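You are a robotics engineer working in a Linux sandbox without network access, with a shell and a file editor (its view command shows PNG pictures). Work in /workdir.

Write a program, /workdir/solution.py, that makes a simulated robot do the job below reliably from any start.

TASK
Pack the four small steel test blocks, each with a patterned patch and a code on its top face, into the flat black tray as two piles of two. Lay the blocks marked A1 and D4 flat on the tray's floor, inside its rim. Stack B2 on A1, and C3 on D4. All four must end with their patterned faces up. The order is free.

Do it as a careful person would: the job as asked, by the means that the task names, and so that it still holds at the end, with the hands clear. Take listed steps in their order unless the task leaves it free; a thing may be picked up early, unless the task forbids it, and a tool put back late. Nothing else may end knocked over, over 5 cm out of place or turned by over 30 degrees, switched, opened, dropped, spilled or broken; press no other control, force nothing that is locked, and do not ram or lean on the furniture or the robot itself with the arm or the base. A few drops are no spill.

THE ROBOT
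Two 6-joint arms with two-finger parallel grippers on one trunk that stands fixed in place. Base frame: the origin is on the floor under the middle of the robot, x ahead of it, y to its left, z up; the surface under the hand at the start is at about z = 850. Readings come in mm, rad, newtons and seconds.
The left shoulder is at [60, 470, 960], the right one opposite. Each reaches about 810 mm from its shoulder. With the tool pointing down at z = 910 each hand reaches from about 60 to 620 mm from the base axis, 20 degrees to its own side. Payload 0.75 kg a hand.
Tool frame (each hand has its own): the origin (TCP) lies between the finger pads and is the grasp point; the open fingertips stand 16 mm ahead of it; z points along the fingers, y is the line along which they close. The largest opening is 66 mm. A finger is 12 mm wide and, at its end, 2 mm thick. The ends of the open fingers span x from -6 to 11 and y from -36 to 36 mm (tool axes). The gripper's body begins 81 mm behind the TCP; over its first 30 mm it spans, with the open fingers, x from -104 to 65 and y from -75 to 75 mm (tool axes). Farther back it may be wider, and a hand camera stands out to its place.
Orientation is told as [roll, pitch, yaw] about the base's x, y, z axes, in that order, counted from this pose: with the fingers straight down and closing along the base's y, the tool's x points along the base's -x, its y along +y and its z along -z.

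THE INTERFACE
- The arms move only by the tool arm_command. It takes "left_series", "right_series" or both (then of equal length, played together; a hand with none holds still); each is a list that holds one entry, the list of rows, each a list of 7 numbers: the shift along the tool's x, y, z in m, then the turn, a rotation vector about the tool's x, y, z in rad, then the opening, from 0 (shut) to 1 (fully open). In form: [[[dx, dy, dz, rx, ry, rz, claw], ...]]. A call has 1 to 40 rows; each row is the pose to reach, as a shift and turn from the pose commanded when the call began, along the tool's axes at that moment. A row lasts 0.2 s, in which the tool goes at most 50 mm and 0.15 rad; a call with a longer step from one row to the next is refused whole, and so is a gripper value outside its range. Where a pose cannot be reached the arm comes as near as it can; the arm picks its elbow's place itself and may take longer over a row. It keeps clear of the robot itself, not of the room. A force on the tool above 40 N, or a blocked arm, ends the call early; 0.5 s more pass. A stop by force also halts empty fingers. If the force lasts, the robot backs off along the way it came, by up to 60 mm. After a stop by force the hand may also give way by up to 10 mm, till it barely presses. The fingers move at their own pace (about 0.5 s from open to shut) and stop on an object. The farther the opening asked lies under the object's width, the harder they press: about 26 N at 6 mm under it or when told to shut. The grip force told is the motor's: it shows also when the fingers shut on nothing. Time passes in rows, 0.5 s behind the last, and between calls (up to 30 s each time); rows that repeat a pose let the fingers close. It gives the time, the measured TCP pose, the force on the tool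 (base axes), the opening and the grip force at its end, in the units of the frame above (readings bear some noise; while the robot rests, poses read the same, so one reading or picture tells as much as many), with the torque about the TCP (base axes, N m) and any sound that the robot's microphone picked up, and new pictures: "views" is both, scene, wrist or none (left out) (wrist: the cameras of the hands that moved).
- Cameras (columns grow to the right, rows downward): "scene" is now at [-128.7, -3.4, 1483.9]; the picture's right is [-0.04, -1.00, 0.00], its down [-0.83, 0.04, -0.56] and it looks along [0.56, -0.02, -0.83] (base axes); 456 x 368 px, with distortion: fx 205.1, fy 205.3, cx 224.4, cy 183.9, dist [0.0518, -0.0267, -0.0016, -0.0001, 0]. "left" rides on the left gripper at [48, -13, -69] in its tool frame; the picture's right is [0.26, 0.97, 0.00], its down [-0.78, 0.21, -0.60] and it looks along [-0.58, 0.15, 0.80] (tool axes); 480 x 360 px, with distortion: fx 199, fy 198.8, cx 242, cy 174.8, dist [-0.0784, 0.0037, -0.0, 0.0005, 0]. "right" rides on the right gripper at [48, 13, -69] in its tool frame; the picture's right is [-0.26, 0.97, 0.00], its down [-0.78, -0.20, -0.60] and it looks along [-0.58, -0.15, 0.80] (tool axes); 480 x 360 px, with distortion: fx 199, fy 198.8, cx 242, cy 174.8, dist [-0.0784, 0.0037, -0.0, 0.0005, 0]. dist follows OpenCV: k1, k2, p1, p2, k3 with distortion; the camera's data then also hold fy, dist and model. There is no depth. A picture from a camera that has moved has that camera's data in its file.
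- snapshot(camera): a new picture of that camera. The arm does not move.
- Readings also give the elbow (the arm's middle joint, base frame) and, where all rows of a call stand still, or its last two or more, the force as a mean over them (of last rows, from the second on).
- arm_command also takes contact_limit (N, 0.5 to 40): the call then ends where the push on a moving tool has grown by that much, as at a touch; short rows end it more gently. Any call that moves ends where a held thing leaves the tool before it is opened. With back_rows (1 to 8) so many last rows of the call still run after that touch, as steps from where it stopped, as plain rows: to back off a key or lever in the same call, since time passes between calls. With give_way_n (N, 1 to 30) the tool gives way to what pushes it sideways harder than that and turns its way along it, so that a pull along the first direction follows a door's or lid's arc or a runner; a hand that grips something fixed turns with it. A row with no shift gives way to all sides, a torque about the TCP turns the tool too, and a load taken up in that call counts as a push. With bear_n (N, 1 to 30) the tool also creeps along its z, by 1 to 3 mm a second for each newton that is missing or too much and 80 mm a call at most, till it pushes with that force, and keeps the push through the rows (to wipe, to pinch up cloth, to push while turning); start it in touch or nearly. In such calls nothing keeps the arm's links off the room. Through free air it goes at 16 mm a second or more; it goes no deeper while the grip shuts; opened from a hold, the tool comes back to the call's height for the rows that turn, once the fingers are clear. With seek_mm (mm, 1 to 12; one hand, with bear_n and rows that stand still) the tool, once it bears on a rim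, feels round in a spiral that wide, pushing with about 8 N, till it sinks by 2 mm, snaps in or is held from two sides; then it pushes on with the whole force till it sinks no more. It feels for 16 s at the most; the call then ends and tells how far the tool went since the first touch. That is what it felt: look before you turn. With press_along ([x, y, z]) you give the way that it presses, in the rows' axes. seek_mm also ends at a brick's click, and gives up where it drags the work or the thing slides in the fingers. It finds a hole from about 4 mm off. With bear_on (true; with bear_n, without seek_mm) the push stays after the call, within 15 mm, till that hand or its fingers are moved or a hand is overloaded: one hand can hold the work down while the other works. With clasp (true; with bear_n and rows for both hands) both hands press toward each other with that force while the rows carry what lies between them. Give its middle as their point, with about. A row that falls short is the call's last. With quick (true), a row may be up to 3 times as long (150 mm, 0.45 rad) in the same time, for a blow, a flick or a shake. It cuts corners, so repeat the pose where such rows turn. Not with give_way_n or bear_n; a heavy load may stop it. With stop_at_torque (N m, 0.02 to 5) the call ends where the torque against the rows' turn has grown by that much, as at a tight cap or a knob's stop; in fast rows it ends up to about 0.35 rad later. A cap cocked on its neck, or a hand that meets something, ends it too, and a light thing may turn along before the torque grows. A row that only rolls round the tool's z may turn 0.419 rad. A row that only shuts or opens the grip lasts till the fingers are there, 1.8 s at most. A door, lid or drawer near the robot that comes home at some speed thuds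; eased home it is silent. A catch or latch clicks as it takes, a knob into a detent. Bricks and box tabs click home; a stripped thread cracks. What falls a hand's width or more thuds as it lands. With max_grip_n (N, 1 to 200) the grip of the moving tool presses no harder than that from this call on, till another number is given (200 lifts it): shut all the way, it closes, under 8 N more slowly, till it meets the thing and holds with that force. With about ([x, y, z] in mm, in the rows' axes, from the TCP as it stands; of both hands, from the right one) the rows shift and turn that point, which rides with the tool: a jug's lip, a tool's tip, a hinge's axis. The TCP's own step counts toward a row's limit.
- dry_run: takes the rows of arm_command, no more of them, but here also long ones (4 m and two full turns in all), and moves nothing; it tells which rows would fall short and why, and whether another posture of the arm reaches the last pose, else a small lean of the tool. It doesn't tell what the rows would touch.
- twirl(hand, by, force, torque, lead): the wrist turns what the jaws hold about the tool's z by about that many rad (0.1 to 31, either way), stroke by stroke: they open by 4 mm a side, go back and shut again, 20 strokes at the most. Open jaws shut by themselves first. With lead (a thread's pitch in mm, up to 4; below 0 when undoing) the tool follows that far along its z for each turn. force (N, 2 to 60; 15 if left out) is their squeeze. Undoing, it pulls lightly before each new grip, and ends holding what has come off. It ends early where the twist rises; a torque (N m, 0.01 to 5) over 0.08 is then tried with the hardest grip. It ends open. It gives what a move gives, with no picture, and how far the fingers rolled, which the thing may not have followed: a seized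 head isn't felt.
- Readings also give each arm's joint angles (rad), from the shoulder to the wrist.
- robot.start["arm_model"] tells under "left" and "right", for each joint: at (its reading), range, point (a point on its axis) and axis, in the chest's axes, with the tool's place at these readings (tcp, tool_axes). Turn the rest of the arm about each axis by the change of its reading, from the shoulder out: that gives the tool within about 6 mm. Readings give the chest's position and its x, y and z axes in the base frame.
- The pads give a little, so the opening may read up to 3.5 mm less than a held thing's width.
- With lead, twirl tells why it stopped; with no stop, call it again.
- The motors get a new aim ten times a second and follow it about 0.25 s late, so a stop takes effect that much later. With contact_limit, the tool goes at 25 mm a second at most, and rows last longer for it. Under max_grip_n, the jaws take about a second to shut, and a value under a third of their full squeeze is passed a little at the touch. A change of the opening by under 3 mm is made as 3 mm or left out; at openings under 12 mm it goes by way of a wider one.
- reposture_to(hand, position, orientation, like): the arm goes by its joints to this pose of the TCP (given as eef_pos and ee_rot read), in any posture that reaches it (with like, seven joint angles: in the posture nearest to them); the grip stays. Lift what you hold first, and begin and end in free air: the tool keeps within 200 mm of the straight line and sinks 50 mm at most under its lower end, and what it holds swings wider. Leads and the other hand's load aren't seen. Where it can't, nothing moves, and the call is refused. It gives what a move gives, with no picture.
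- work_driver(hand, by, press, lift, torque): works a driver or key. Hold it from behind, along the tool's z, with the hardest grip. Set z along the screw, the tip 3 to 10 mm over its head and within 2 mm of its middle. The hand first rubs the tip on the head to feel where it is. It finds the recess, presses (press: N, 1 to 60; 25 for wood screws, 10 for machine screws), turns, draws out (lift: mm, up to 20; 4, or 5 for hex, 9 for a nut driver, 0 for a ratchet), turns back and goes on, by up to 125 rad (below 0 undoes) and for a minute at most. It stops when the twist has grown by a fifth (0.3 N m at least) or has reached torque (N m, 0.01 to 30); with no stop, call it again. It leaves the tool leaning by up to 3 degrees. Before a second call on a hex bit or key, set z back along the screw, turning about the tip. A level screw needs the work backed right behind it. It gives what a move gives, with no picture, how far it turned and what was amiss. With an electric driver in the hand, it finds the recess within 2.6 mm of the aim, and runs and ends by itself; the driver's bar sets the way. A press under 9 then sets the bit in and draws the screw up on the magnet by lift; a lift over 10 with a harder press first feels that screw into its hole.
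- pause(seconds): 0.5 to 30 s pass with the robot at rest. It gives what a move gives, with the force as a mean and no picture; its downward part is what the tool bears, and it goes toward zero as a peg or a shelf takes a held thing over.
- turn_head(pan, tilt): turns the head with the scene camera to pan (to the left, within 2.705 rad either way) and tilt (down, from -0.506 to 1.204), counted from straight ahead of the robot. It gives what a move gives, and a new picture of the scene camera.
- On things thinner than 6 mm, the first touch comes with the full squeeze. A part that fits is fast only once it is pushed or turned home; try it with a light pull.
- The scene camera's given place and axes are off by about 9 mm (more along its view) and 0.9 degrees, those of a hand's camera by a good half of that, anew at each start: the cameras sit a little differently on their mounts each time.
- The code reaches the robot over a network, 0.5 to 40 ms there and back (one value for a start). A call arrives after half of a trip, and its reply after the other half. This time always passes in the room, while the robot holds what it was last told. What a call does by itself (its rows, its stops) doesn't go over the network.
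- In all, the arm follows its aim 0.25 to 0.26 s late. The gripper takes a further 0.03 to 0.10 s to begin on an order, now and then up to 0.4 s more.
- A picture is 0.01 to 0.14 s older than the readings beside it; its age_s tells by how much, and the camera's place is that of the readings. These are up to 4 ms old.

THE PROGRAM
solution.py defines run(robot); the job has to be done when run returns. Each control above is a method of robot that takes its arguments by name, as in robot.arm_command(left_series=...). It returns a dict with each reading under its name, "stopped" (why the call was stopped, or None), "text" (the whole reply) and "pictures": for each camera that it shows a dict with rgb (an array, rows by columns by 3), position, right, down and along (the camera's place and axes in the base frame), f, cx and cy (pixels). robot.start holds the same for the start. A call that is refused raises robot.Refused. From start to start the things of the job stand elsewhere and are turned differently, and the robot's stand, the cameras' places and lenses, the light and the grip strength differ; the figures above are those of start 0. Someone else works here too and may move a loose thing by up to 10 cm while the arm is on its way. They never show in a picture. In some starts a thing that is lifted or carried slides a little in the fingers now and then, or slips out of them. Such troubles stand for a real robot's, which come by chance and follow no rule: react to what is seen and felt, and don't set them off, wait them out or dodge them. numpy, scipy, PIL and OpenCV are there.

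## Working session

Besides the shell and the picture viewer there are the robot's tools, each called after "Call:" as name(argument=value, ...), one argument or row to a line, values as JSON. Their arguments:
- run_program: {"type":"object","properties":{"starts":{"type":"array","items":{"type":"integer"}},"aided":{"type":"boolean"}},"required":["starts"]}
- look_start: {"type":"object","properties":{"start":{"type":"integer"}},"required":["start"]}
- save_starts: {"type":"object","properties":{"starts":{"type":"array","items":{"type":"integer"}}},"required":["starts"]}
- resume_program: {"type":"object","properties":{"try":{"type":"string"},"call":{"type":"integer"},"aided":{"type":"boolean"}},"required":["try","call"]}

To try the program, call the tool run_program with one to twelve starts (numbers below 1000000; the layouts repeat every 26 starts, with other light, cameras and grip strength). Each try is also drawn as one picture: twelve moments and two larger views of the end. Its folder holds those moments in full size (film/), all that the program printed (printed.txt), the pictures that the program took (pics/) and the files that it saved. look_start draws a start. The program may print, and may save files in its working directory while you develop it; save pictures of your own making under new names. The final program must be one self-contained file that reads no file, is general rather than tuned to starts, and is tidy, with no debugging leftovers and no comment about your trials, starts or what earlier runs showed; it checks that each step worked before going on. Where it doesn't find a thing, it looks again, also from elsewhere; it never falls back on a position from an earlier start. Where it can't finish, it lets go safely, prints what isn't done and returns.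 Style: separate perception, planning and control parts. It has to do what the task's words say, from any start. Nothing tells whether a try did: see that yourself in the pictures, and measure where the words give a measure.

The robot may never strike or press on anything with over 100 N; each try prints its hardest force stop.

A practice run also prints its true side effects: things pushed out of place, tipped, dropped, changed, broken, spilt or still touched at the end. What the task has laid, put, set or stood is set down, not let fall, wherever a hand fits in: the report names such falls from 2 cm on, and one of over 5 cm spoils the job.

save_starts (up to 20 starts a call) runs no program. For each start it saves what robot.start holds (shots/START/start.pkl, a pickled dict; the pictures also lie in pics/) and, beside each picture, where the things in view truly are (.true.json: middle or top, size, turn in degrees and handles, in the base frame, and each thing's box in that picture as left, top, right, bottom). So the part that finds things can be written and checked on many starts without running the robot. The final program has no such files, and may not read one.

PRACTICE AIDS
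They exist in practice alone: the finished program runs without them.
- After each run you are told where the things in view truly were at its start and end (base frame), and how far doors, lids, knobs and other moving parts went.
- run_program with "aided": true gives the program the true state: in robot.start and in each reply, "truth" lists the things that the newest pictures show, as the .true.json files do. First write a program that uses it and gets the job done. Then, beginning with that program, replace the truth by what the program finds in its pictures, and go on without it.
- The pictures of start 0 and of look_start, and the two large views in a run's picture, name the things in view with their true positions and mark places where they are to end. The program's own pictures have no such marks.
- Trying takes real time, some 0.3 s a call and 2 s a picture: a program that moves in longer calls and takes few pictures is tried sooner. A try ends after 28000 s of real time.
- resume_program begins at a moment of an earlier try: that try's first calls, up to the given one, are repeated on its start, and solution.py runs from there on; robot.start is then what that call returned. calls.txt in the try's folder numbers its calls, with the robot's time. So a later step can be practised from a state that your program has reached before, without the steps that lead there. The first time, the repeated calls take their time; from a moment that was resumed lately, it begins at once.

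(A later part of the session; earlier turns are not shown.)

```bash
cd /workdir && ls && wc -l src/*.py && cat build.sh tr.sh && cat src/00_head.py && cat src/10_perception.py
```

```text
build.sh
dev
kin0.py
mont.py
pics
runs
shots
show.py
solution.py
src
src_v1
start0
tr.sh
view
  132 src/00_head.py
  443 src/10_perception.py
  463 src/20_planning.py
  462 src/30_control.py
 1500 total
#!/bin/bash
cd /workdir; cat src/*.py > solution.py; [ "$1" = final ] || cat dev/trace.py >> solution.py; python3 -c "import solution" && wc -l solution.py
#!/bin/bash
# tr.sh run t0 t1 [grep -v pattern]
awk -v a=$2 -v b=$3 '$1>=a && $1<=b' /workdir/runs/$1/trace.txt | grep -vE "${4:-^$}" | sed -E 's/ +/ /g; s/\[ /[/g; s/ \]/]/g; s/\. / /g; s/None //' | cut -c1-130
"""Packs four coded steel blocks into a tray: A1 and D4 on its floor, B2 on A1 and C3 on D4.

Lengths are in mm and angles in rad. After the geometry come three parts: perception (pictures to
poses), planning (poses to grips and places) and control (moves, checks and the job itself).
"""
from dataclasses import dataclass, field, replace
from itertools import product

import cv2
import numpy as np
from scipy import fft
from scipy.spatial.transform import Rotation

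BASES = ("A1", "D4")
STACKED_ON = {"B2": "A1", "C3": "D4"}
CODES = (*BASES, *STACKED_ON)

TABLE_Z = 850.0
# A block's frame lies in the middle of its top face, with x toward the code.
BLOCK_HALF = np.array([35.0, 20.0])
THICKNESS = {"A1": 14.0, "B2": 16.0, "C3": 15.0, "D4": 17.0, None: 15.5}
PATCH_RISE = 1.5
PATCH_MIDDLE = -6.1
# The tray's frame lies on the table under its middle, with x along it.
TRAY_HALF = np.array([90.0, 50.0])
TRAY_INSIDE = np.array([85.0, 45.0])
TRAY_HEIGHT = 14.0
TRAY_FLOOR = 3.0
# The end of a finger, in the tool frame.
TIP_X = (-1.9, 8.6)
TIP_Z = 16.4
FULL_OPENING = 66.0


# ---------------------------------------------------------------------------------- geometry

UP = np.array([0.0, 0.0, 1.0])
FINGERS_DOWN = np.diag([-1.0, 1.0, -1.0])


def unit(v):
    return v / np.linalg.norm(v, axis=-1, keepdims=True)


def turn(vector):
    """The rotation matrix of a rotation vector."""
    return cv2.Rodrigues(np.asarray(vector, float))[0]


def turn_vector(matrix):
    return Rotation.from_matrix(matrix).as_rotvec()


def turn_between(a, b):
    """The smallest rotation that takes the unit vector a to b."""
    axis = np.cross(a, b)
    size = np.linalg.norm(axis)
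    return turn(axis / max(size, 1e-9) * np.arctan2(size, a @ b))


def wrap(angle, period=2 * np.pi):
    return (angle + period / 2) % period - period / 2


def heading(vector):
    return np.arctan2(vector[1], vector[0])


def apart(a, b):
    """The level distance between two points."""
    return float(np.hypot(a[0] - b[0], a[1] - b[1]))


@dataclass
class Pose:
    """A frame: the columns of R are its axes, p is its origin."""
    R: np.ndarray
    p: np.ndarray

    @staticmethod
    def flat(x=0.0, y=0.0, z=0.0, yaw=0.0):
        return Pose(turn(UP * yaw), np.array([x, y, z], float))

    def __matmul__(self, other):
        return Pose(self.R @ other.R, self.R @ other.p + self.p)

    def __call__(self, points):
        return np.asarray(points, float) @ self.R.T + self.p

    def inv(self):
        return Pose(self.R.T, -self.R.T @ self.p)

    def shifted(self, shift):
        return Pose(self.R, self.p + shift)

    def nudged(self, step):
        """Shifted by step[:3] and turned about its origin by step[3:], both along the parent's axes."""
        return Pose(turn(step[3:]) @ self.R, self.p + step[:3])

    def step_to(self, other):
        return np.r_[other.p - self.p, turn_vector(other.R @ self.R.T)]

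    def levelled(self):
        return Pose.flat(*self.p, self.yaw)

    @property
    def yaw(self):
        return heading(self.R[:, 0])

    @property
    def tilt(self):
        return np.arccos(np.clip(abs(self.R[2, 2]), 0, 1))


def facing_like(model, pose):
    """The pose, or the pose turned half round: whichever is nearer to the model."""
    return pose if pose.R[:, 0] @ model.R[:, 0] > 0 else pose @ Pose.flat(yaw=np.pi)


def laid_flat(pose):
    return Pose.flat(*pose.p[:2], TABLE_Z, pose.yaw)


def face_height(code):
    """From a block's underside to the face that bears its code."""
    return THICKNESS[code] - PATCH_RISE


def block_corners(code):
    return np.array(list(product((-35.0, 35.0), (-20.0, 20.0), (-face_height(code), 0.0))))


# -------------------------------------------------------------------------------- perception

class View:
    """A picture, the pose of its camera and the pixels that the hand leaves free."""

    def __init__(self, picture, pose):
        self.lens = picture
        self.gray = cv2.GaussianBlur(picture["rgb"].astype(np.float32).mean(axis=2), (0, 0), 0.7)
        self.pose = pose
        self.free = np.ones(self.gray.shape, np.uint8)

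    def pixels(self, points):
        """Projects points; those that the lens cannot show come to lie far outside the picture."""
        local = (points - self.pose.p) @ self.pose.R
        depth = np.maximum(local[..., 2], 1e-3)
        x, y = np.clip(local[..., 0] / depth, -20, 20), np.clip(local[..., 1] / depth, -20, 20)
        k1, k2, p1, p2, k3 = self.lens.get("dist", np.zeros(5))
        r2 = np.minimum(x * x + y * y, 3.0)
        gain = 1 + r2 * (k1 + r2 * (k2 + r2 * k3))
        u = x * gain + 2 * p1 * x * y + p2 * (r2 + 2 * x * x)
        v = y * gain + 2 * p2 * x * y + p1 * (r2 + 2 * y * y)
        focal = np.array([self.lens["f"], self.lens.get("fy", self.lens["f"])])
        return np.stack([u, v], -1) * focal + [self.lens["cx"], self.lens["cy"]]

    def sample(self, pixels):
        """The grey values at these pixels, and which of them are in free view."""
        grid = pixels.reshape(len(pixels), -1, 2).astype(np.float32)
        values = cv2.remap(self.gray, grid, None, cv2.INTER_LINEAR, borderMode=cv2.BORDER_REPLICATE)
        seen = cv2.remap(self.free, grid, None, cv2.INTER_NEAREST)
        return values.reshape(pixels.shape[:-1]), seen.reshape(pixels.shape[:-1]) > 0

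    def plane(self, frame, xs, ys):
        """Samples the frame's x-y plane: rows follow ys, columns xs."""
        x, y = np.meshgrid(xs, ys)
        return self.sample(self.pixels(frame(np.stack([x, y, 0 * x], -1))))

    def cover(self, points, margin=2):
        """Marks the convex hull of these points as hidden."""
        hull = cv2.convexHull(np.round(self.pixels(points)).astype(np.int32))
        cv2.fillConvexPoly(self.free, hull, 0)
        cv2.polylines(self.free, [hull], True, 0, 2 * margin + 1)

    def cover_block(self, code, pose):
        self.cover(pose(block_corners(code)))

    def cover_fingers(self, tool, opening):
        for side, part in product((1, -1), FINGER_PARTS):
            self.cover(tool((part + [0, opening / 2, 0]) * [1, side, 1]))


def camera_pose(picture):
    axes = np.array([picture["right"], picture["down"], picture["along"]], float).T
    return Pose(Rotation.from_matrix(axes).as_matrix(), np.array(picture["position"], float))


@dataclass
class Outline:
    """Short pieces of straight edges. `bright` points to the brighter side; `either` lets it be the darker."""
    middle: np.ndarray
    half: np.ndarray
    bright: np.ndarray
    edge: np.ndarray
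    either: np.ndarray
    shown: np.ndarray

    @staticmethod
    def of(edges, piece):
        """From edges given as (start, end, direction to the brighter side)."""
        pieces = []
        for number, (start, end, bright) in enumerate(np.array(edges, float)):
            count = max(1, round(np.linalg.norm(end - start) / piece))
            step = (end - start) / count
            pieces += [(start + step * (k + 0.5), step / 2, bright, number, False, True) for k in range(count)]
        return Outline(*(np.array(column) for column in zip(*pieces)))

    def spots(self):
        return self.middle[:, None] + np.linspace(-0.8, 0.8, 5)[:, None] * self.half[:, None]

    def eye_on_bright_side(self, view, pose):
        return ((pose.inv()(view.pose.p) - self.middle) * self.bright).sum(1) > 0


def rectangle(x0, x1, y0, y1, outward, gap):
    """A rectangle's edges, `gap` short of its corners; brighter outside if outward is 1, inside if -1."""
    ends = [((x, y0 + gap, 0), (x, y1 - gap, 0), (s * outward, 0, 0)) for x, s in ((x0, -1), (x1, 1))]
    return ends + [((x0 + gap, y, 0), (x1 - gap, y, 0), (0, s * outward, 0)) for y, s in ((y0, -1), (y1, 1))]


FACE_EDGES = rectangle(-35, 35, -20, 20, -1, 1.5) + rectangle(-26.3, 14.1, -15.3, 15.3, 1, 1.5)
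FACE_OUTLINE = Outline.of(FACE_EDGES, 7)
ON_PATCH = FACE_OUTLINE.edge >= 4
TRAY_OUTLINE = Outline.of(rectangle(-90, 90, -50, 50, 1, 10), 10)
# Two convex parts of a finger as its camera sees them, with y counted outward from the pad.
FINGER_PARTS = (
    np.array([[TIP_X[1], 0, TIP_Z], [TIP_X[0], 0, TIP_Z], [-28, 6, -60], [19.5, 26.5, -40], [18, 3, -30]]),
    np.array([[-28, 6, -60], [15, 26, -22], [22, 12, -32], [24, 3, -45], [24, 40, -42], [0, 60, -60]], float),
)


def face_silhouette(view, pose):
    """The patch stands proud of the face; where a block's side is out of sight, anything may lie behind it."""
    facing = FACE_OUTLINE.eye_on_bright_side(view, pose)
    rise = ON_PATCH * np.where(facing, 0.5, 1.3)
    return replace(FACE_OUTLINE, middle=FACE_OUTLINE.middle + rise[:, None] * UP, either=facing & ~ON_PATCH)


def block_silhouette(code):
    """Like face_silhouette, followed by the feet and the upright edges of those sides that the camera sees."""
    depth = face_height(code)
    feet = [(start - depth * UP, end - depth * UP, -np.array(bright)) for start, end, bright in FACE_EDGES[:4]]
    uprights = [((x, y, -1.5), (x, y, 1.5 - depth), (x / 70, y / 40, 0)) for x, y in product((-35, 35), (-20, 20))]
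    whole, count = Outline.of(FACE_EDGES + feet + uprights, 7), len(ON_PATCH)

    def silhouette(view, pose):
        face, eye = face_silhouette(view, pose), pose.inv()(view.pose.p)
        seen_sides = ((eye - whole.middle) * np.sign(whole.bright) > 12).sum(1)
        return replace(whole, middle=np.r_[face.middle, whole.middle[count:]], shown=(whole.edge < 8) | (seen_sides == 1),
                       either=np.r_[face.either, whole.edge[count:] > 0])
    return silhouette


def tray_silhouette(view, pose):
    """The tray's outline is its foot where a wall faces the camera, else the top of its rim."""
    rise = np.where(TRAY_OUTLINE.eye_on_bright_side(view, pose), 3.0, 13.3)
    return replace(TRAY_OUTLINE, middle=TRAY_OUTLINE.middle + rise[:, None] * UP)


def finger_outline(opening):
    edges = []
    for side in (1, -1):
        near, far, back, inner = (np.array([x, side * (opening / 2 + 0.3 + y), z]) for x, y, z in (
            (TIP_X[1], 0, TIP_Z), (TIP_X[0], 0, TIP_Z), (15.9, 17.6, -22), (-17.8, 4.2, -30)))
        for start, end, bright in ((near, back, (1, 0, 0.3)), (far, inner, (0, -side, 0))):
            edges.append((start + 0.06 * (end - start), end, bright))
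        edges.append((0.8 * near + 0.2 * far, 0.2 * near + 0.8 * far, (0, -side, 0)))
    return Outline.of(edges, 4)


def edge_normals(view, outline, pose):
    """Where an outline's pieces lie in the picture, and their normals toward the brighter side."""
    middle, spots = view.pixels(pose(outline.middle)), view.pixels(pose(outline.spots()))
    tangent = unit(spots[:, -1] - spots[:, 0] + 1e-9)
    normal = np.stack([tangent[:, 1], -tangent[:, 0]], 1)
    normal *= np.sign(((view.pixels(pose(outline.middle + outline.bright)) - middle) * normal).sum(1))[:, None]
    return middle, spots, normal


def find_edges(view, outline, pose, reach):
    """For each piece the best edge within `reach` pixels: its place, normal, contrast, and if it is in view."""
    middle, spots, normal = edge_normals(view, outline, pose)
    offsets = np.arange(-reach - 1.5, reach + 1.51, 0.5)
    values, seen = view.sample(spots[:, :, None] + offsets[:, None] * normal[:, None, None])
    profile, seen = values.mean(1), seen.all(1) & outline.shown[:, None]
    rise = np.where(seen[:, 4:] & seen[:, :-4], profile[:, 4:] - profile[:, :-4], np.nan)
    if reach <= 3:
        rise = np.where(outline.either[:, None] & (rise < 0), -0.4 * rise, rise)
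    before, peak, after = rise[:, :-2], rise[:, 1:-1], rise[:, 2:]
    offsets = offsets[3:-3]
    merit = np.sqrt(np.where((peak >= before) & (peak > after) & (peak > 0), peak, 0))
    rows, best = np.arange(len(merit)), (merit * np.exp(-0.5 * (offsets / reach) ** 2)).argmax(1)
    found = merit[rows, best] > 0
    a, b, c = (np.where(found, part[rows, best], fill) for part, fill in ((before, 0), (peak, 1), (after, 0)))
    shift = offsets[best] + 0.25 * (a - c) / (a - 2 * b + c)
    in_view = np.isfinite(peak[:, len(offsets) // 2])
    return middle + shift[:, None] * normal, normal, np.where(found, b, 0), in_view


@dataclass
class Fit:
    """A pose with, for each piece of its outline, whether it is in view and whether an edge lies there."""
    pose: Pose
    distance: float
    in_view: np.ndarray
    matched: np.ndarray
    code: str = None
    legibility: float = 0.0

    @property
    def agreement(self):
        return self.matched.sum() / max(1, self.in_view.sum())

    @property
    def merit(self):
        return self.matched.sum() - 0.5 * (self.in_view & ~self.matched).sum()


def fit_outline(view, outline_at, pose, prior, reaches, least_contrast=3.0):
    """Moves a pose till its outline lies on the picture's edges; prior(pose) gives further residuals."""
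    probes = np.diag([0.05] * 3 + [0.001] * 3)
    for reach in reaches:
        outline = outline_at(view, pose)
        target, normal, contrast, in_view = find_edges(view, outline, pose, reach)
        trust = contrast ** 2 / (contrast ** 2 + (2 * least_contrast) ** 2)
        noise = max(0.4, reach / 4)

        def residuals(at):
            return np.r_[((view.pixels(at(outline.middle)) - target) * normal).sum(1) / noise, prior(at)]

        r = residuals(pose)
        slope = np.array([(residuals(pose.nudged(probe)) - r) / probe.max() for probe in probes]).T
        for _ in range(5):
            weight = np.ones(len(r))
            weight[:len(trust)] = trust / (1 + (r[:len(trust)] / 1.5) ** 2)
            stiffness = slope.T @ (slope * weight[:, None]) + np.diag([1e-3] * 3 + [1.0] * 3)
            pose = pose.nudged(-np.linalg.solve(stiffness, slope.T @ (weight * r)))
            r = residuals(pose)
    matched = in_view & (contrast > least_contrast) & (np.abs(r[:len(trust)]) * noise < 0.8)
    return Fit(pose, np.linalg.norm(pose.p - view.pose.p), in_view, matched)


def scan_outline(view, outline, guess, shifts, turns, count):
    """Tries all these shifts and turns of a guess; gives the poses in which its outline meets most edges."""
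    normal = 2.0 * edge_normals(view, outline, guess)[2][:, None]
    spots, scores = outline.spots()[:, ::2] @ guess.R.T, []
    for vector in turns:
        pixels = view.pixels(guess.p + shifts[:, None, None] + spots @ turn(vector).T)
        (bright, seen), (dark, also_seen) = view.sample(pixels + normal), view.sample(pixels - normal)
        step = np.log((bright.mean(2) + 15) / (dark.mean(2) + 15))
        evidence = step / (np.abs(step) + 0.1)
        evidence = np.where(outline.either, np.abs(evidence) - 0.25, evidence)
        scores.append((evidence * ((seen & also_seen).all(2) & outline.shown)).sum(1))
    scores, poses = np.array(scores), []
    for _ in range(count):
        row, column = np.unravel_index(scores.argmax(), scores.shape)
        poses.append(guess.nudged(np.r_[shifts[column], turns[row]]))
        scores[:, np.linalg.norm(shifts - shifts[column], axis=1) < 3.5] = -np.inf
    return poses


def grid(*steps):
    """All sums of multiples of some vectors, each given with how many times it is taken either way."""
    return np.array([sum(parts) for parts in product(*([vector * k for k in range(-n, n + 1)] for vector, n in steps))])


def resting_prior(view, guess, tilt_doubt, height_doubt):
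    """Holds a thing near the tilt and the height of a guess, as far as the camera's pose can be trusted."""
    def drop(pose):
        return pose.R[:, 2] @ (view.pose.p - pose.p)

    def prior(pose):
        return np.r_[pose.R[:, 2] @ guess.R[:, :2] / tilt_doubt, (drop(pose) - drop(guess)) / height_doubt]
    return prior


def match_outline(view, outline, height, centre, span, cell, period, count):
    """Searches a square of a level plane for an outline; gives the best poses, each at another place."""
    xs, ys = (np.arange(c - span, c + span, cell) for c in centre[:2])
    image, seen = view.plane(Pose.flat(z=height), xs, ys)
    image = np.log(cv2.GaussianBlur(image, (0, 0), 0.7) + 15)
    slope = cv2.Sobel(image, cv2.CV_32F, 1, 0, scale=1 / 8) + 1j * cv2.Sobel(image, cv2.CV_32F, 0, 1, scale=1 / 8)
    slope *= cv2.erode(seen.astype(np.uint8), np.ones((3, 3), np.uint8)) / (np.abs(slope) + 0.025)
    spots = (outline.spots()[..., :2] @ [1, 1j]).ravel() / cell
    bright = np.repeat(outline.bright[:, :2] @ [1, 1j], 5) / len(spots)
    radius = int(np.abs(spots).max() * 1.15) + 2
    size = fft.next_fast_len(len(xs) + radius)
    spectrum = fft.fft2(slope.astype(np.complex64), (size, size))
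    trials = list(product((0.9, 1.0, 1.1), np.arange(0, period - 0.01, np.radians(7.5))))
    best, choice = np.full(image.shape, -1.0, np.float32), np.zeros(image.shape, int)
    for number, (scale, yaw) in enumerate(trials):
        placed = np.round(spots * scale * np.exp(1j * yaw))
        kernel = np.zeros((size, size), np.complex64)
        np.add.at(kernel, (placed.imag.astype(int), placed.real.astype(int)), bright * np.exp(1j * yaw))
        score = fft.ifft2(spectrum * fft.fft2(kernel).conj()).real[:len(ys), :len(xs)]
        choice[score > best] = number
        best = np.maximum(best, score)
    poses = []
    while len(poses) < count and best.max() > 0.18:
        row, column = np.unravel_index(best.argmax(), best.shape)
        scale, yaw = trials[choice[row, column]]
        place = view.pose.p + (np.array([xs[column], ys[row], height]) - view.pose.p) / scale
        poses.append(Pose.flat(*place, yaw))
        cv2.circle(best, (int(column), int(row)), radius // 2, -1.0, -1)
    return poses


def calibrate_mount(picture, mount, opening):
    """Finds the camera's true pose in the tool frame from the outline of the open fingers, or None."""
    view, outline, tool = View(picture, mount), finger_outline(opening), Pose.flat()
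    shifts = np.array(list(product(np.arange(-18.0, 18.1, 2.0), repeat=3)))
    normal = edge_normals(view, outline, tool)[2]
    pixels = view.pixels(outline.middle + shifts[:, None])
    outside, inside = (np.log(view.sample(pixels + way * normal)[0] + 8) for way in (4, -4))
    shift = shifts[np.clip(outside - inside, -1, 1).mean(1).argmax()]

    def prior(pose):
        moved = mount.step_to(pose.inv() @ mount)
        return np.r_[moved[:3] / 6, moved[3:] / 0.006]

    fit = fit_outline(view, lambda *_: outline, tool.shifted(shift), prior, (6, 4, 3, 2, 2), 8.0)
    return fit.pose.inv() @ mount if fit.agreement > 0.75 else None


# The strokes of the codes, in mm from the middle of the lettering.
STROKES = {
    "A1": [[(-6.4, -3.5), (-3.6, 3.5), (-0.8, -3.5)], [(-5.5, -1.5), (-1.7, -1.5)],
           [(2.2, 2.1), (4.2, 3.5), (4.2, -3.5)], [(2.2, -3.5), (6.0, -3.5)]],
    "B2": [[(-6.0, 0.1), (-2.6, 0.1), (-1.2, -0.9), (-1.2, -2.5), (-2.6, -3.5), (-6.0, -3.5), (-6.0, 3.5),
            (-2.9, 3.5), (-1.6, 2.6), (-1.6, 1.2), (-2.6, 0.1)],
           [(1.9, 2.3), (2.9, 3.5), (4.8, 3.5), (5.7, 2.3), (5.3, 0.8), (1.9, -2.7), (1.9, -3.5), (6.0, -3.5)]],
    "C3": [[(-0.9, 2.2), (-2.2, 3.5), (-4.5, 3.5), (-6.1, 1.6), (-6.1, -1.6), (-4.5, -3.5), (-2.2, -3.5), (-0.8, -2.1)],
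           [(2.2, 2.4), (3.2, 3.5), (5.0, 3.5), (5.9, 2.0), (4.9, 0.2), (3.8, 0.1), (4.9, 0.0), (6.1, -1.7),
            (5.2, -3.5), (3.0, -3.5), (2.0, -2.3)]],
    "D4": [[(-6.1, -3.5), (-6.1, 3.5), (-3.0, 3.5), (-1.1, 1.6), (-1.1, -1.6), (-3.0, -3.5), (-6.1, -3.5)],
           [(5.0, -3.7), (5.0, 3.5), (4.6, 3.5), (1.4, -1.8), (6.2, -1.8)]],
}
LETTERING = Pose.flat(x=25.3, yaw=-np.pi / 2)
CODE_CELL = 0.25
CODE_XS, CODE_YS = np.arange(-10, 10.1, CODE_CELL), np.arange(-6.5, 6.6, CODE_CELL)


def draw_code(strokes):
    image = np.full((len(CODE_YS), len(CODE_XS)), 255, np.uint8)
    lines = [np.round((np.array(s) - [CODE_XS[0], CODE_YS[0]]) / CODE_CELL * 16).astype(np.int32) for s in strokes]
    cv2.polylines(image, lines, False, 0, 5, cv2.LINE_AA, 4)
    return image.astype(np.float32)


CODE_IMAGES = {code: draw_code(strokes) for code, strokes in STROKES.items()}


def read_code(view, pose):
    """The code on a block (None where it is not clearly legible) and how well its lettering matches."""
    frame = pose @ LETTERING
    image, seen = view.plane(frame, CODE_XS, CODE_YS)
    if not seen.all():
        return None, 0.0
    origin, right, up = view.pixels(frame([[0, 0, 0], [1, 0, 0], [0, 1, 0]]))
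    cells_per_pixel = np.linalg.norm(np.linalg.pinv(np.stack([right - origin, up - origin], 1)), axis=1) / CODE_CELL
    if cells_per_pixel.max() * CODE_CELL > 3.0:
        return None, 0.0

    def detail(picture):
        return picture - cv2.GaussianBlur(picture, (0, 0), 12)

    image, scores = detail(image), {}
    for (code, drawn), blur in product(CODE_IMAGES.items(), (0.9, 1.3, 1.9)):
        wide, high = blur * cells_per_pixel
        pattern = detail(cv2.GaussianBlur(drawn, (0, 0), wide, sigmaY=high))[3:-3, 3:-3]
        scores[code] = max(scores.get(code, -1), cv2.matchTemplate(image, pattern, cv2.TM_CCOEFF_NORMED).max())
    second, best = sorted(scores, key=scores.get)[-2:]
    clear = scores[best] > 0.75 and 1 - scores[second] > 1.6 * (1 - scores[best]) + 0.04
    return (best if clear else None), float(scores[best])


def as_block(view, fit, least_share):
    """The fit with its code read, or None unless enough of a block's face shows and matches."""
    face = replace(fit, in_view=fit.in_view[:len(ON_PATCH)], matched=fit.matched[:len(ON_PATCH)])
    patch_found = face.matched[ON_PATCH].sum() >= 0.5 * face.in_view[ON_PATCH].sum() > 3
    if face.in_view.mean() < least_share or not patch_found or face.agreement < 0.55:
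        return None
    face.code, face.legibility = read_code(view, fit.pose)
    return face if face.code or max(face.agreement, fit.agreement) >= 0.75 else None


def best_fit(fits):
    return max(filter(None, fits), key=lambda fit: fit.merit + 20 * fit.legibility, default=None)


def distinct(fits):
    """The best fit at each place."""
    found = []
    while best := best_fit(fits):
        found.append(best)
        fits = [fit for fit in fits if fit and apart(fit.pose.p, best.pose.p) > 36]
    return found


def find_blocks(view, centre, tilted=False):
    """Fits of the blocks that show round a spot of the table, lying level or, if asked for, also leaning."""
    height = TABLE_Z + face_height(None) + 4
    span = float(np.clip(1.2 * (view.pose.p[2] - TABLE_Z), 130, 280))
    cell = float(np.clip((view.pose.p[2] - height) / 80, 2.0, 3.0))
    leans = [(0, 0)] + ([(0.28, 0), (-0.28, 0), (0, 0.22), (0, -0.22)] if tilted else [])
    ways = [Pose.flat(), Pose.flat(yaw=np.pi), Pose.flat(x=2 * PATCH_MIDDLE, yaw=np.pi)]
    fits = []
    for pose, way, lean in product(match_outline(view, FACE_OUTLINE, height, centre, span, cell, 2 * np.pi, 8), ways, leans):
        guess = pose @ way @ Pose(turn([*lean, 0]), np.zeros(3))
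        prior = resting_prior(view, guess, 0.15 if tilted else 0.06, 15.0)
        fits.append(as_block(view, fit_outline(view, face_silhouette, guess, prior, (5, 3, 2, 2)), 0.55))
    return fits


def refit_block(view, code, known):
    """Fits a block that lies within about 15 mm of a known pose and may be half hidden."""
    silhouette, sight = block_silhouette(code), unit(known.p - view.pose.p)
    shifts = grid((1.5 * known.R[:, 0], 10), (1.5 * known.R[:, 1], 10), (4 * sight / sight[2], 1))
    guesses = scan_outline(view, silhouette(view, known), known, shifts, grid((0.045 * UP, 2)), 4)
    fits = (fit_outline(view, silhouette, guess, resting_prior(view, guess, 0.04, 6.0), (5, 3, 2, 2)) for guess in guesses)
    return best_fit(fit for fit in (as_block(view, fit, 0.4) for fit in fits) if fit and fit.code in (code, None))


def fit_held_block(view, code, tool, held):
    """The pose in the tool frame of the block between the fingers, which may have slid or swung; or None."""
    expected, (forward, across, down) = tool @ held, tool.R.T
    corners = expected(block_corners(code))

    def silhouette(view, pose):
        outline = block_silhouette(code)(view, pose)
        return replace(outline, either=np.ones_like(outline.either))

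    def attempt(guess):
        def prior(pose):
            local, step = tool.inv() @ pose, guess.step_to(pose)
            return np.r_[local.p[1] / 1.0, local.R[1, 0] / 0.02, local.R[1, 2] / 0.05, step[:3] / 2.0, step[3:] / 0.04]
        return fit_outline(view, silhouette, guess, prior, (3, 3, 2, 2))

    guesses = scan_outline(view, silhouette(view, expected), expected.shifted(4 * down),
                           grid((1.2 * forward, 10), (1.2 * down, 10)), grid((0.04 * across, 7)), 4)
    fit = max(map(attempt, [expected] + guesses),
              key=lambda fit: fit.merit - 0.7 * np.linalg.norm(fit.pose(block_corners(code)) - corners, axis=1).max())
    return tool.inv() @ fit.pose if fit.agreement > 0.6 else None


def fit_tray(view, guess, reaches, tilt_doubt=0.03, height_doubt=5.0):
    """Fits the tray near a guess; None unless enough of its outline shows, with a dark floor within."""
    prior = resting_prior(view, guess, tilt_doubt, height_doubt)
    fit = fit_outline(view, tray_silhouette, guess, prior, reaches, 6.0)
    per_edge = np.bincount(TRAY_OUTLINE.edge[fit.matched], minlength=4)
    if fit.agreement < 0.7 or per_edge[:2].max() < 3 or per_edge[2:].max() < 5:
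        return None
    outline = tray_silhouette(view, fit.pose)
    inside, outside = (view.sample(view.pixels(fit.pose(outline.middle + way * outline.bright))[fit.matched, None])[0]
                       for way in (-4, 8))
    return fit if np.median(inside / (outside + 1)) < 0.7 else None


def refit_tray(view, known):
    """Fits the tray within about 20 mm of a known pose."""
    shifts = grid((2 * known.R[:, 0], 10), (2 * known.R[:, 1], 10), (6 * UP, 1))
    guesses = scan_outline(view, tray_silhouette(view, known), known, shifts, grid((0.03 * UP, 3)), 3)
    fits = (fit_tray(view, guess, (8, 5, 3, 2, 2)) for guess in [known] + guesses)
    return best_fit(fit for fit in fits if fit and apart(fit.pose.p, known.p) < 30)


def find_tray(view, centre, span):
    guesses = match_outline(view, TRAY_OUTLINE, TABLE_Z + 10, centre, span, 4.0, np.pi, 4)
    fits = (fit_tray(view, laid_flat(pose), (12, 8, 5, 3, 2, 2), 0.05, 10.0) for pose in guesses)
    return best_fit(fit for fit in fits if fit and fit.in_view.mean() > 0.4 and fit.agreement > 0.8)


def brought_to(height, pose, eye):
    """A thing's pose laid level, and moved along the line of sight to the height at which it must lie."""
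    return Pose.flat(*(eye + (pose.p - eye) * (eye[2] - height) / (eye[2] - pose.p[2])), pose.yaw)
```

```bash
cd /workdir && cat src/20_planning.py
```

```text
# ---------------------------------------------------------------------------------- planning

SHOULDERS = {"left": np.array([60.0, 470.0, 960.0]), "right": np.array([60.0, -470.0, 960.0])}
UPPER_ARM, FOREARM, HAND_LENGTH = 305.8, 300.0, 200.0
TOOL_IN_WRIST = turn([0, np.pi / 2, 0])
# From shoulder to wrist. In a straighter arm the joints' friction reads as a force near the stop limit.
LONGEST_SPAN = 576.0

GRIP_LEANS = np.radians(np.arange(0, 46, 5))
TIP_CLEARANCE = 2.5
OPENINGS = (FULL_OPENING, 56.0, 50.0)
CARRY_CLEARANCE = 17.0
LOWEST_CARRY = 32.0
DETOUR_COST = 1.0
FAILURE_COST = 0.6
HOOK_OPENING = 22.0
# Where a block can lie in the tray, with a cost: across it by choice, else along it.
SLOTS = [(Pose.flat(end * x, 0, TRAY_FLOOR, yaw + half), cost) for end, half in product((1, -1), (0, np.pi))
         for x, yaw, cost in ((40.0, np.pi / 2, 0.0), (42.0, 0.0, 2.0))]
# The part of the table that is searched, and the part on which a block may be put down for a new grip.
SEARCH_SPOTS = [np.array([x, y, TABLE_Z]) for x, y in product((350, 480, 600, 700), (-360, -130, 100, 300))]
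REGRIP_SPOTS = list(product(range(315, 500, 35), range(-420, 260, 35)))


def tool_axes(yaw, lean=0.0):
    """Fingers down, then leaning away from the camera."""
    return turn(UP * yaw) @ turn([0, -lean, 0]) @ FINGERS_DOWN


def forearm_axes(azimuth, dip):
    return turn(UP * azimuth) @ turn([0, dip, 0])


class Arm:
    """An arm's kinematics. A `reading` is a pose as the motors tell it, a `tool` one as it truly is."""

    def __init__(self, side):
        self.side = side
        self.shoulder = SHOULDERS[side]
        self.tilt_error = np.eye(3)
        self.height_error = 0.0

    def bearing(self, point):
        return heading(point - self.shoulder)

    def tilt_at(self, point):
        facing = turn(UP * self.bearing(point))
        return facing @ self.tilt_error @ facing.T

    def as_true(self, reading):
        return Pose(self.tilt_at(reading.p) @ reading.R, reading.p + UP * self.height_error)

    def as_read(self, tool):
        return Pose(self.tilt_at(tool.p).T @ tool.R, tool.p - UP * self.height_error)

    def wrist(self, reading):
        return reading.p - HAND_LENGTH * reading.R[:, 2] - self.shoulder

    def span(self, reading):
        return np.linalg.norm(self.wrist(reading))

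    def joints(self, reading):
        """Azimuth, dip of the upper arm, bend of the elbow and roll, pitch and spin of the wrist."""
        wrist = self.wrist(reading)
        span = np.clip(np.linalg.norm(wrist), 50.0, UPPER_ARM + FOREARM - 1)
        bend = np.arccos((span ** 2 - UPPER_ARM ** 2 - FOREARM ** 2) / (2 * UPPER_ARM * FOREARM))
        dip = (-np.arctan2(wrist[2], np.hypot(*wrist[:2]))
               - np.arctan2(FOREARM * np.sin(bend), UPPER_ARM + FOREARM * np.cos(bend)))
        m = forearm_axes(heading(wrist), dip + bend).T @ reading.R @ TOOL_IN_WRIST.T
        return np.array([heading(wrist), dip, bend, np.arctan2(m[1, 0], -m[2, 0]),
                         np.arccos(np.clip(m[0, 0], -1, 1)), np.arctan2(m[0, 1], m[0, 2])])

    def reading_at(self, joints):
        azimuth, dip, bend, roll, pitch, spin = joints
        forearm = forearm_axes(azimuth, dip + bend)
        axes = forearm @ turn([roll, 0, 0]) @ turn([0, pitch, 0]) @ turn([spin, 0, 0]) @ TOOL_IN_WRIST
        wrist = self.shoulder + UPPER_ARM * forearm_axes(azimuth, dip)[:, 0] + FOREARM * forearm[:, 0]
        return Pose(axes, wrist + HAND_LENGTH * axes[:, 2])

    def effort(self, tool, slack=0.0):
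        """Small for a pose that the arm takes with ease, infinite for one beyond its limits."""
        reading = self.as_read(tool)
        span = self.span(reading)
        if not 190 < span < LONGEST_SPAN + slack:
            return np.inf
        azimuth, _, _, roll, pitch, spin = self.joints(reading)
        loads = np.abs([max(0, span - 480) / 100, azimuth / 1.7, roll / 1.3, (pitch - 1.2) / 0.92, spin / 2.8])
        return 0.3 * (loads ** 2).sum() if loads[1:].max() < 1 + slack / 150 else np.inf

    def backed(self, tool, distance):
        """The tool drawn back along its fingers and still pointing at the same place, leaning as the arm needs it."""
        axis = unit(np.cross(tool.p - self.shoulder, UP))
        for lean in sorted(np.arange(-0.6, 1.0, 0.01), key=abs):
            axes = turn(axis * lean) @ tool.R
            pose = Pose(axes, tool.p - distance * axes[:, 2])
            if self.span(self.as_read(pose)) < LONGEST_SPAN and self.joints(self.as_read(pose))[4] > 0.35:
                break
        return pose

    def vantage(self, spot, distance):
        """A pose from which the hand's camera shows a spot."""
        return self.backed(Pose(tool_axes(self.bearing(spot)), spot), distance)

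    def parking(self):
        return Pose(FINGERS_DOWN, self.shoulder + [240, 0, 100])

    def path(self, start, end, step=30.0):
        """Readings on a straight way, bent in where it leaves the reach; the wrist turns as its joint allows."""
        def split(reading):
            lean, joints = turn_between(-UP, reading.R[:, 2]), self.joints(reading)
            near = joints[0] - joints[5]
            yaw = near + wrap(heading(lean.T @ -reading.R[:, 0]) - near)
            return np.r_[reading.p, yaw, turn(-UP * yaw) @ turn_vector(lean)]

        def joined(parts):
            reading = Pose(turn(UP * parts[3]) @ turn(parts[4:]) @ FINGERS_DOWN, parts[:3])
            return reading.shifted(-max(0, self.span(reading) - longest) * unit(self.wrist(reading) * [1, 1, 0]))

        longest = max(LONGEST_SPAN, self.span(start), self.span(end))
        a, b = split(start), split(end)
        count = int(max(np.linalg.norm(b[:3] - a[:3]) / step, np.linalg.norm(b[3:] - a[3:]) / 0.11)) + 1
        return [joined(a + (b - a) * k / count) for k in range(1, count + 1)]


@dataclass
class Box:
    """An upright box that stands in the way."""
    pose: Pose
    half: np.ndarray
    top: float

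    @staticmethod
    def of_block(code, pose):
        return Box(pose.levelled(), BLOCK_HALF, pose(block_corners(code))[:, 2].max() + PATCH_RISE)

    @staticmethod
    def of_tray(pose):
        return Box(pose, TRAY_HALF, TABLE_Z + TRAY_HEIGHT)

    def gaps(self, points):
        """How far these points lie beside the box."""
        beyond = np.abs((np.atleast_2d(points) - self.pose.p) @ self.pose.R[:, :2]) - self.half
        return np.linalg.norm(np.maximum(beyond, 0), axis=1)


def tray_walls(pose):
    middle, half = (TRAY_HALF + TRAY_INSIDE) / 2, (TRAY_HALF - TRAY_INSIDE) / 2
    return [Box(pose @ Pose.flat(*(end * middle * across)), np.where(across, half, TRAY_HALF), TABLE_Z + TRAY_HEIGHT)
            for end, across in product((1, -1), np.eye(2))]


FOOTPRINT = np.array(list(product(np.linspace(-35, 35, 8), np.linspace(-20, 20, 5), [0.0])))


def hand_points(opening):
    """Points on the fingers, on the body and on the camera, in the tool frame."""
    points = [(x, y, -81) for x in (-104, -50, 0, 65) for y in np.linspace(-75, 75, 7)]
    points += [(x, y, -62) for x in (40, 56) for y in (-22, 0, 22)]
    for back, side in product((0, 4, 8, 13, 20, 28, 38), (1, -1)):
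        xs = np.linspace(TIP_X[0] - 0.35 * back, TIP_X[1] + 0.2 * back, 3)
        points += [(x, side * (opening / 2 + y), TIP_Z - back) for x in xs for y in (0, 2 + 0.43 * back)]
    return np.array(points, float)


HAND_POINTS = {opening: hand_points(opening) for opening in (*OPENINGS, HOOK_OPENING)}


def has_room(tool, opening, boxes, room):
    points = tool(HAND_POINTS[opening])
    return points[:, 2].min() > TABLE_Z - 1 and all(
        (box.gaps(points)[points[:, 2] < box.top + 1] > room).all() for box in boxes)


def widest_opening(tool, boxes):
    """How far the fingers can be open at this pose with room to spare; None if they do not fit in."""
    return next((opening for opening, room in zip(OPENINGS, (7.0, 4.0, 2.0)) if has_room(tool, opening, boxes, room)), None)


def carry_heights(points, boxes):
    """The heights of a block's underside along a way: low, and rising in time over what lies near it."""
    needs = [box.top + CARRY_CLEARANCE - 0.6 * np.maximum(box.gaps(points) - 55, 0) for box in boxes]
    return np.maximum(np.max(needs, axis=0), TABLE_Z + LOWEST_CARRY)


def on_table(code, x, y, yaw):
    return Pose.flat(x, y, TABLE_Z + face_height(code), yaw)


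@dataclass
class Scene:
    """The arms, and what is known of the table: the tray, the blocks by their codes and those not yet read."""
    arms: list
    tray: Pose = None
    tray_found: bool = False
    blocks: dict = field(default_factory=dict)
    packed: set = field(default_factory=set)
    unread: list = field(default_factory=list)
    last_seen: dict = field(default_factory=dict)
    failures: list = field(default_factory=list)

    def missing(self):
        return [code for code in CODES if code not in self.blocks] + ["the tray"] * (not self.tray_found)

    def undone(self):
        return [code for code in CODES if code not in self.packed]

    def in_tray(self, pose, margin=0.0):
        return self.tray is not None and Box.of_tray(self.tray).gaps(pose(FOOTPRINT)).min() <= margin

    def move_tray(self, pose):
        """What is packed goes with the tray."""
        if self.tray is not None:
            pose = facing_like(self.tray, pose)
            for code in self.packed:
                self.blocks[code] = pose @ self.tray.inv() @ self.blocks[code]
        self.tray, self.tray_found = pose, True

    def lose_tray(self):
        self.tray_found = False
        self.last_seen["the tray"] = self.tray.p

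    def forget(self, code):
        self.packed.discard(code)
        if code in self.blocks:
            self.last_seen[code] = self.blocks.pop(code).p

    def code_at(self, pose):
        """The code of the known block that lies about at this pose, or None."""
        gaps = {code: np.linalg.norm(known.p - pose.p) for code, known in self.blocks.items()}
        return min((code for code in gaps if gaps[code] < 28), key=gaps.get, default=None)

    def note(self, code, pose, exact):
        """Enters a block; only an exact sighting, one from near and with the tray, tells whether it is packed."""
        self.unread = [other for other in self.unread if apart(other.p, pose.p) > 28]
        if code is None:
            self.unread.append(pose)
        elif code not in self.packed or np.linalg.norm(self.blocks[code].p - pose.p) > (9 if exact else 35):
            for other in [other for other, known in self.blocks.items() if other not in self.packed
                          and apart(known.p, pose.p) < 28 and abs(known.p[2] - pose.p[2]) < 7]:
                self.forget(other)
            self.blocks[code] = pose
            self.packed.discard(code)
            if exact and self.lies_packed(code, pose):
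                self.packed.add(code)

    def failure_cost(self, arm, tool):
        """Grows with each time that this arm has failed at about this pose."""
        steps = [tool.step_to(pose) for other, pose in self.failures if other is arm]
        return FAILURE_COST * sum(np.linalg.norm(step[:3]) < 25 and np.linalg.norm(step[3:]) < 0.13 for step in steps)

    def lies_on_table(self, code, pose):
        """False for a block that leans, or that the tray or another block may bear."""
        boxes = [box for box in self.block_boxes([code]) if apart(box.pose.p, pose.p) > 28 or pose.p[2] > box.top + 8]
        return pose.tilt < 0.13 and not self.in_tray(pose) and all(box.gaps(pose(FOOTPRINT)).min() > 0 for box in boxes)

    def block_boxes(self, but=()):
        return [Box.of_block(code, pose) for code, pose in self.blocks.items() if code not in but]

    def boxes(self, but=()):
        return self.block_boxes(but) + tray_walls(self.tray)

    def is_free(self, code, place, margin):
        """Whether a block can stand at this place on the table, that far from anything else."""
        boxes = self.block_boxes([code]) + [Box.of_tray(self.tray)]
        return all(box.gaps(place(FOOTPRINT)).min() > margin for box in boxes)

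    def goals(self, code):
        """The poses in which a block counts as packed, each with a cost."""
        rise = Pose.flat(z=face_height(code))
        if code in BASES:
            return [(self.tray @ slot @ rise, cost) for slot, cost in SLOTS]
        if STACKED_ON[code] not in self.packed:
            return []
        base = self.blocks[STACKED_ON[code]].levelled()
        return [(base @ Pose.flat(z=PATCH_RISE, yaw=yaw) @ rise, 0.0) for yaw in (0, np.pi)]

    def free_goals(self, code):
        boxes = self.block_boxes([code, STACKED_ON.get(code)])
        return [(goal, cost) for goal, cost in self.goals(code)
                if all(box.gaps(goal(FOOTPRINT)).min() > 4 for box in boxes)]

    def lies_packed(self, code, pose):
        """Whether a block at this pose lies flat at one of its goals, within the rim."""
        most_shift, most_turn = (13.0, 0.3) if code in BASES else (8.0, 0.15)
        within = (np.abs((self.tray.inv() @ pose)(FOOTPRINT)[:, :2]) < TRAY_INSIDE + (1 if code in BASES else 9)).all()
        return within and pose.tilt < 0.09 and any(
            apart(goal.p, pose.p) < most_shift and abs(wrap(goal.yaw - pose.yaw)) < most_turn
            and abs(goal.p[2] - pose.p[2]) < 5.5 for goal, _ in self.goals(code))


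@dataclass
class Grip:
    """An arm and the pose of a block in its tool frame."""
    arm: Arm
    held: Pose
    cost: float = 0.0

    def tool(self, block):
        return block @ self.held.inv()

    def effort(self, block, slack=0.0):
        """For the block at this pose and lifted to where it is carried."""
        lifted = block.shifted(UP * max(20.0, TABLE_Z + LOWEST_CARRY + 22 - block.p[2]))
        return self.arm.effort(self.tool(lifted), slack)


def grips(scene, code):
    """All grips across a block's width, with the pads at its middle and the tips just above its underside."""
    for arm, yaw, lean in product(scene.arms, (0, np.pi), GRIP_LEANS):
        axes = tool_axes(yaw, lean)
        pad, tip = axes @ [np.mean(TIP_X), 0, TIP_Z - 5], axes @ [TIP_X[1], 0, TIP_Z]
        tool = Pose(axes, np.array([-pad[0], 0, TIP_CLEARANCE - face_height(code) - tip[2]]))
        yield Grip(arm, tool.inv(), 1.5 * lean ** 2 + 0.3 * lean)


def grips_at(scene, code, pose):
    """The grips that can take a block at this pose."""
    boxes = scene.boxes([code])
    costed = (replace(grip, cost=grip.cost + grip.effort(pose) + scene.failure_cost(grip.arm, grip.tool(pose)))
              for grip in grips(scene, code))
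    return [grip for grip in costed if grip.cost < np.inf and widest_opening(grip.tool(pose), boxes)]


@dataclass
class Move:
    """One grip on a block and one place: its goal or, if not final, a spot for a new grip."""
    code: str
    grip: Grip
    place: Pose
    final: bool
    cost: float


def cheapest(plans):
    return min((plan for plan in plans if plan and plan.cost < np.inf), key=lambda plan: plan.cost, default=None)


def final_move(scene, code, grip):
    boxes = scene.boxes([code, STACKED_ON.get(code)])
    moves = (Move(code, grip, goal, True, grip.cost + cost + grip.effort(goal) + scene.failure_cost(grip.arm, grip.tool(goal)))
             for goal, cost in scene.free_goals(code))
    return cheapest(move for move in moves if move.cost < np.inf and widest_opening(grip.tool(move.place), boxes))


def plan_move(scene, code, origin, choices, aside=False):
    """The best move of a block with one of these grips: to its goal, or to where another grip gets it there.

    A block that is only to be put aside goes to a free spot, whether or not its goal can be reached from there.
    """
    best = cheapest(final_move(scene, code, grip) for grip in choices if not aside)
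    least = min((grip.cost for grip in choices), default=np.inf)
    if not choices or (best and best.cost < least + DETOUR_COST):
        return best
    onward = [move for move in (final_move(scene, code, grip) for grip in grips(scene, code)) if move]
    for (x, y), yaw in product(REGRIP_SPOTS, np.radians(range(0, 360, 30))):
        place = on_table(code, x, y, yaw)
        cost = DETOUR_COST + (apart(origin.p, place.p) + apart(place.p, scene.tray.p)) / 1500
        if (best and least + cost > best.cost) or not scene.is_free(code, place, 32):
            continue
        first = cheapest(Move(code, grip, place, False, grip.cost + grip.effort(place, -12)) for grip in choices)
        if first:
            cost += min([move.cost + move.grip.effort(place, -12) for move in onward] + [5.0 if aside else np.inf])
            best = cheapest([best, replace(first, cost=first.cost + cost)])
    return best


def viewing_shifts(scene, code, grip, place):
    """Where to hold a block, from its goal, so that it hides neither the tray's wall nor what it is to lie on."""
    tool = grip.tool(place)
    camera_side = tool.R[:, 1] * (1 if grip.arm.side == "right" else -1)
    if code in BASES:
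        ahead = unit(tool.R[:, 0] * [1, 1, 0]) * (10 + 20 * tool.tilt)
        shifts = [ahead + 8 * camera_side, ahead - 30 * camera_side, ahead + 35 * camera_side]
    else:
        shifts = [camera_side * -45, camera_side * 56]
    return sorted(shifts, key=lambda shift: min(9.0, grip.effort(place.shifted(shift), 5)) + np.linalg.norm(shift) / 40
                  + carry_heights(place.p + shift, scene.boxes())[0] / 100)


def search_order(near):
    """The spots of the search, those of one hand after those of the other, beginning near the given ones."""
    start = near[0] if near else np.array([480.0, -130.0, TABLE_Z])
    return sorted(SEARCH_SPOTS, key=lambda spot: (spot[1] * start[1] < 0, apart(spot, start)))


@dataclass
class Slide:
    """A block that no grip can take is drawn over the table, against the heading `way`.

    Two fingertips hook behind it or, where they do not reach that far, press on its top.
    """
    code: str
    arm: Arm
    way: float
    hooked: bool
    length: float = 0.0
    cost: float = 0.0

    @property
    def ahead(self):
        return turn(UP * self.way)[:, 0]

    @property
    def depth(self):
        """How far below the block's top the tips are sent."""
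        return THICKNESS[self.code] - 4.0 if self.hooked else 24.0

    def far_side(self, block):
        """How far beyond the block's middle both tips are clear of it."""
        ahead, across = (vector @ block.R[:, :2] for vector in (self.ahead, np.cross(UP, self.ahead)))
        starts = np.outer((1, -1), across) * (HOOK_OPENING / 2 + 2)
        return ((BLOCK_HALF - np.sign(ahead) * starts) / (np.abs(ahead) + 1e-6)).min(1).max() + 9.0

    def tool(self, block, drawn=0.0):
        """The tips level with the block's top, and the hand as upright as an easy reach allows."""
        tip = block.p + UP * PATCH_RISE + self.ahead * (self.hooked * self.far_side(block) - drawn)
        for lean in np.radians(np.arange(10, 55.1, 1.5)):
            axes = tool_axes(self.way, lean)
            tool = Pose(axes, tip - axes @ [TIP_X[1], 0, TIP_Z])
            if self.arm.span(self.arm.as_read(tool)) < LONGEST_SPAN - 14:
                break
        return tool

    def effort(self, block, slack=0.0):
        return self.arm.effort(self.tool(block), slack)


def plan_slide(scene, code):
    """The shortest free slide after which a block is easy to grip or, if it only was pressed on, to hook."""
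    pose, slides = scene.blocks[code], []
    boxes = [box for box in scene.boxes([code]) if box.top > pose.p[2] - face_height(code) + 3]
    room = [min(14.0, box.gaps(pose(FOOTPRINT)).min()) - 0.5 for box in boxes]
    for arm, swerve, hooked in product(scene.arms, np.radians(range(-180, 180, 15)), (True, False)):
        slide = Slide(code, arm, arm.bearing(pose.p) + swerve, hooked)
        start = slide.tool(pose)
        base_cost = arm.effort(start) + start.tilt + abs(swerve) / 4 + scene.failure_cost(arm, start) + 1.5 * (not hooked)
        # Two tips turn the side that they meet square to the way.
        squared = Pose.flat(*pose.p, pose.yaw + hooked * wrap(slide.way - pose.yaw, np.pi / 2))
        for length in range(0, 171 if hooked else 71, 10):
            tool = slide.tool(pose, length)
            ends = [block.shifted(-length * slide.ahead) for block in (pose, squared if length > 20 else pose)]
            if (base_cost + arm.effort(tool) == np.inf
                    or not has_room(tool.shifted(-UP * slide.depth * hooked), HOOK_OPENING, boxes, 4.0)
                    or any(box.gaps(end(FOOTPRINT)).min() < least for box, least in zip(boxes, room) for end in ends)):
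                break
            if length > 0:
                after = sum(min([grip.cost for grip in grips_at(scene, code, end) if grip.effort(end, -12) < np.inf]
                                + [3.0 - length / 100]) for end in ends)
                slides.append(replace(slide, length=length, cost=base_cost + length / 200 + after))
    return cheapest(slides)


def plan_step(scene):
    """The easiest move of a block, the lower ones first; else a slide; else a move that clears the tray."""
    def moves(codes, aside):
        for code in codes:
            yield plan_move(scene, code, scene.blocks[code], grips_at(scene, code, scene.blocks[code]), aside)

    due = [code for code in scene.undone() if code in BASES] or scene.undone()
    stray = [code for code in scene.undone() if scene.in_tray(scene.blocks[code])]
    return (cheapest(moves(due, False)) or cheapest(moves(stray, True))
            or cheapest(plan_slide(scene, code) for code in due))
```

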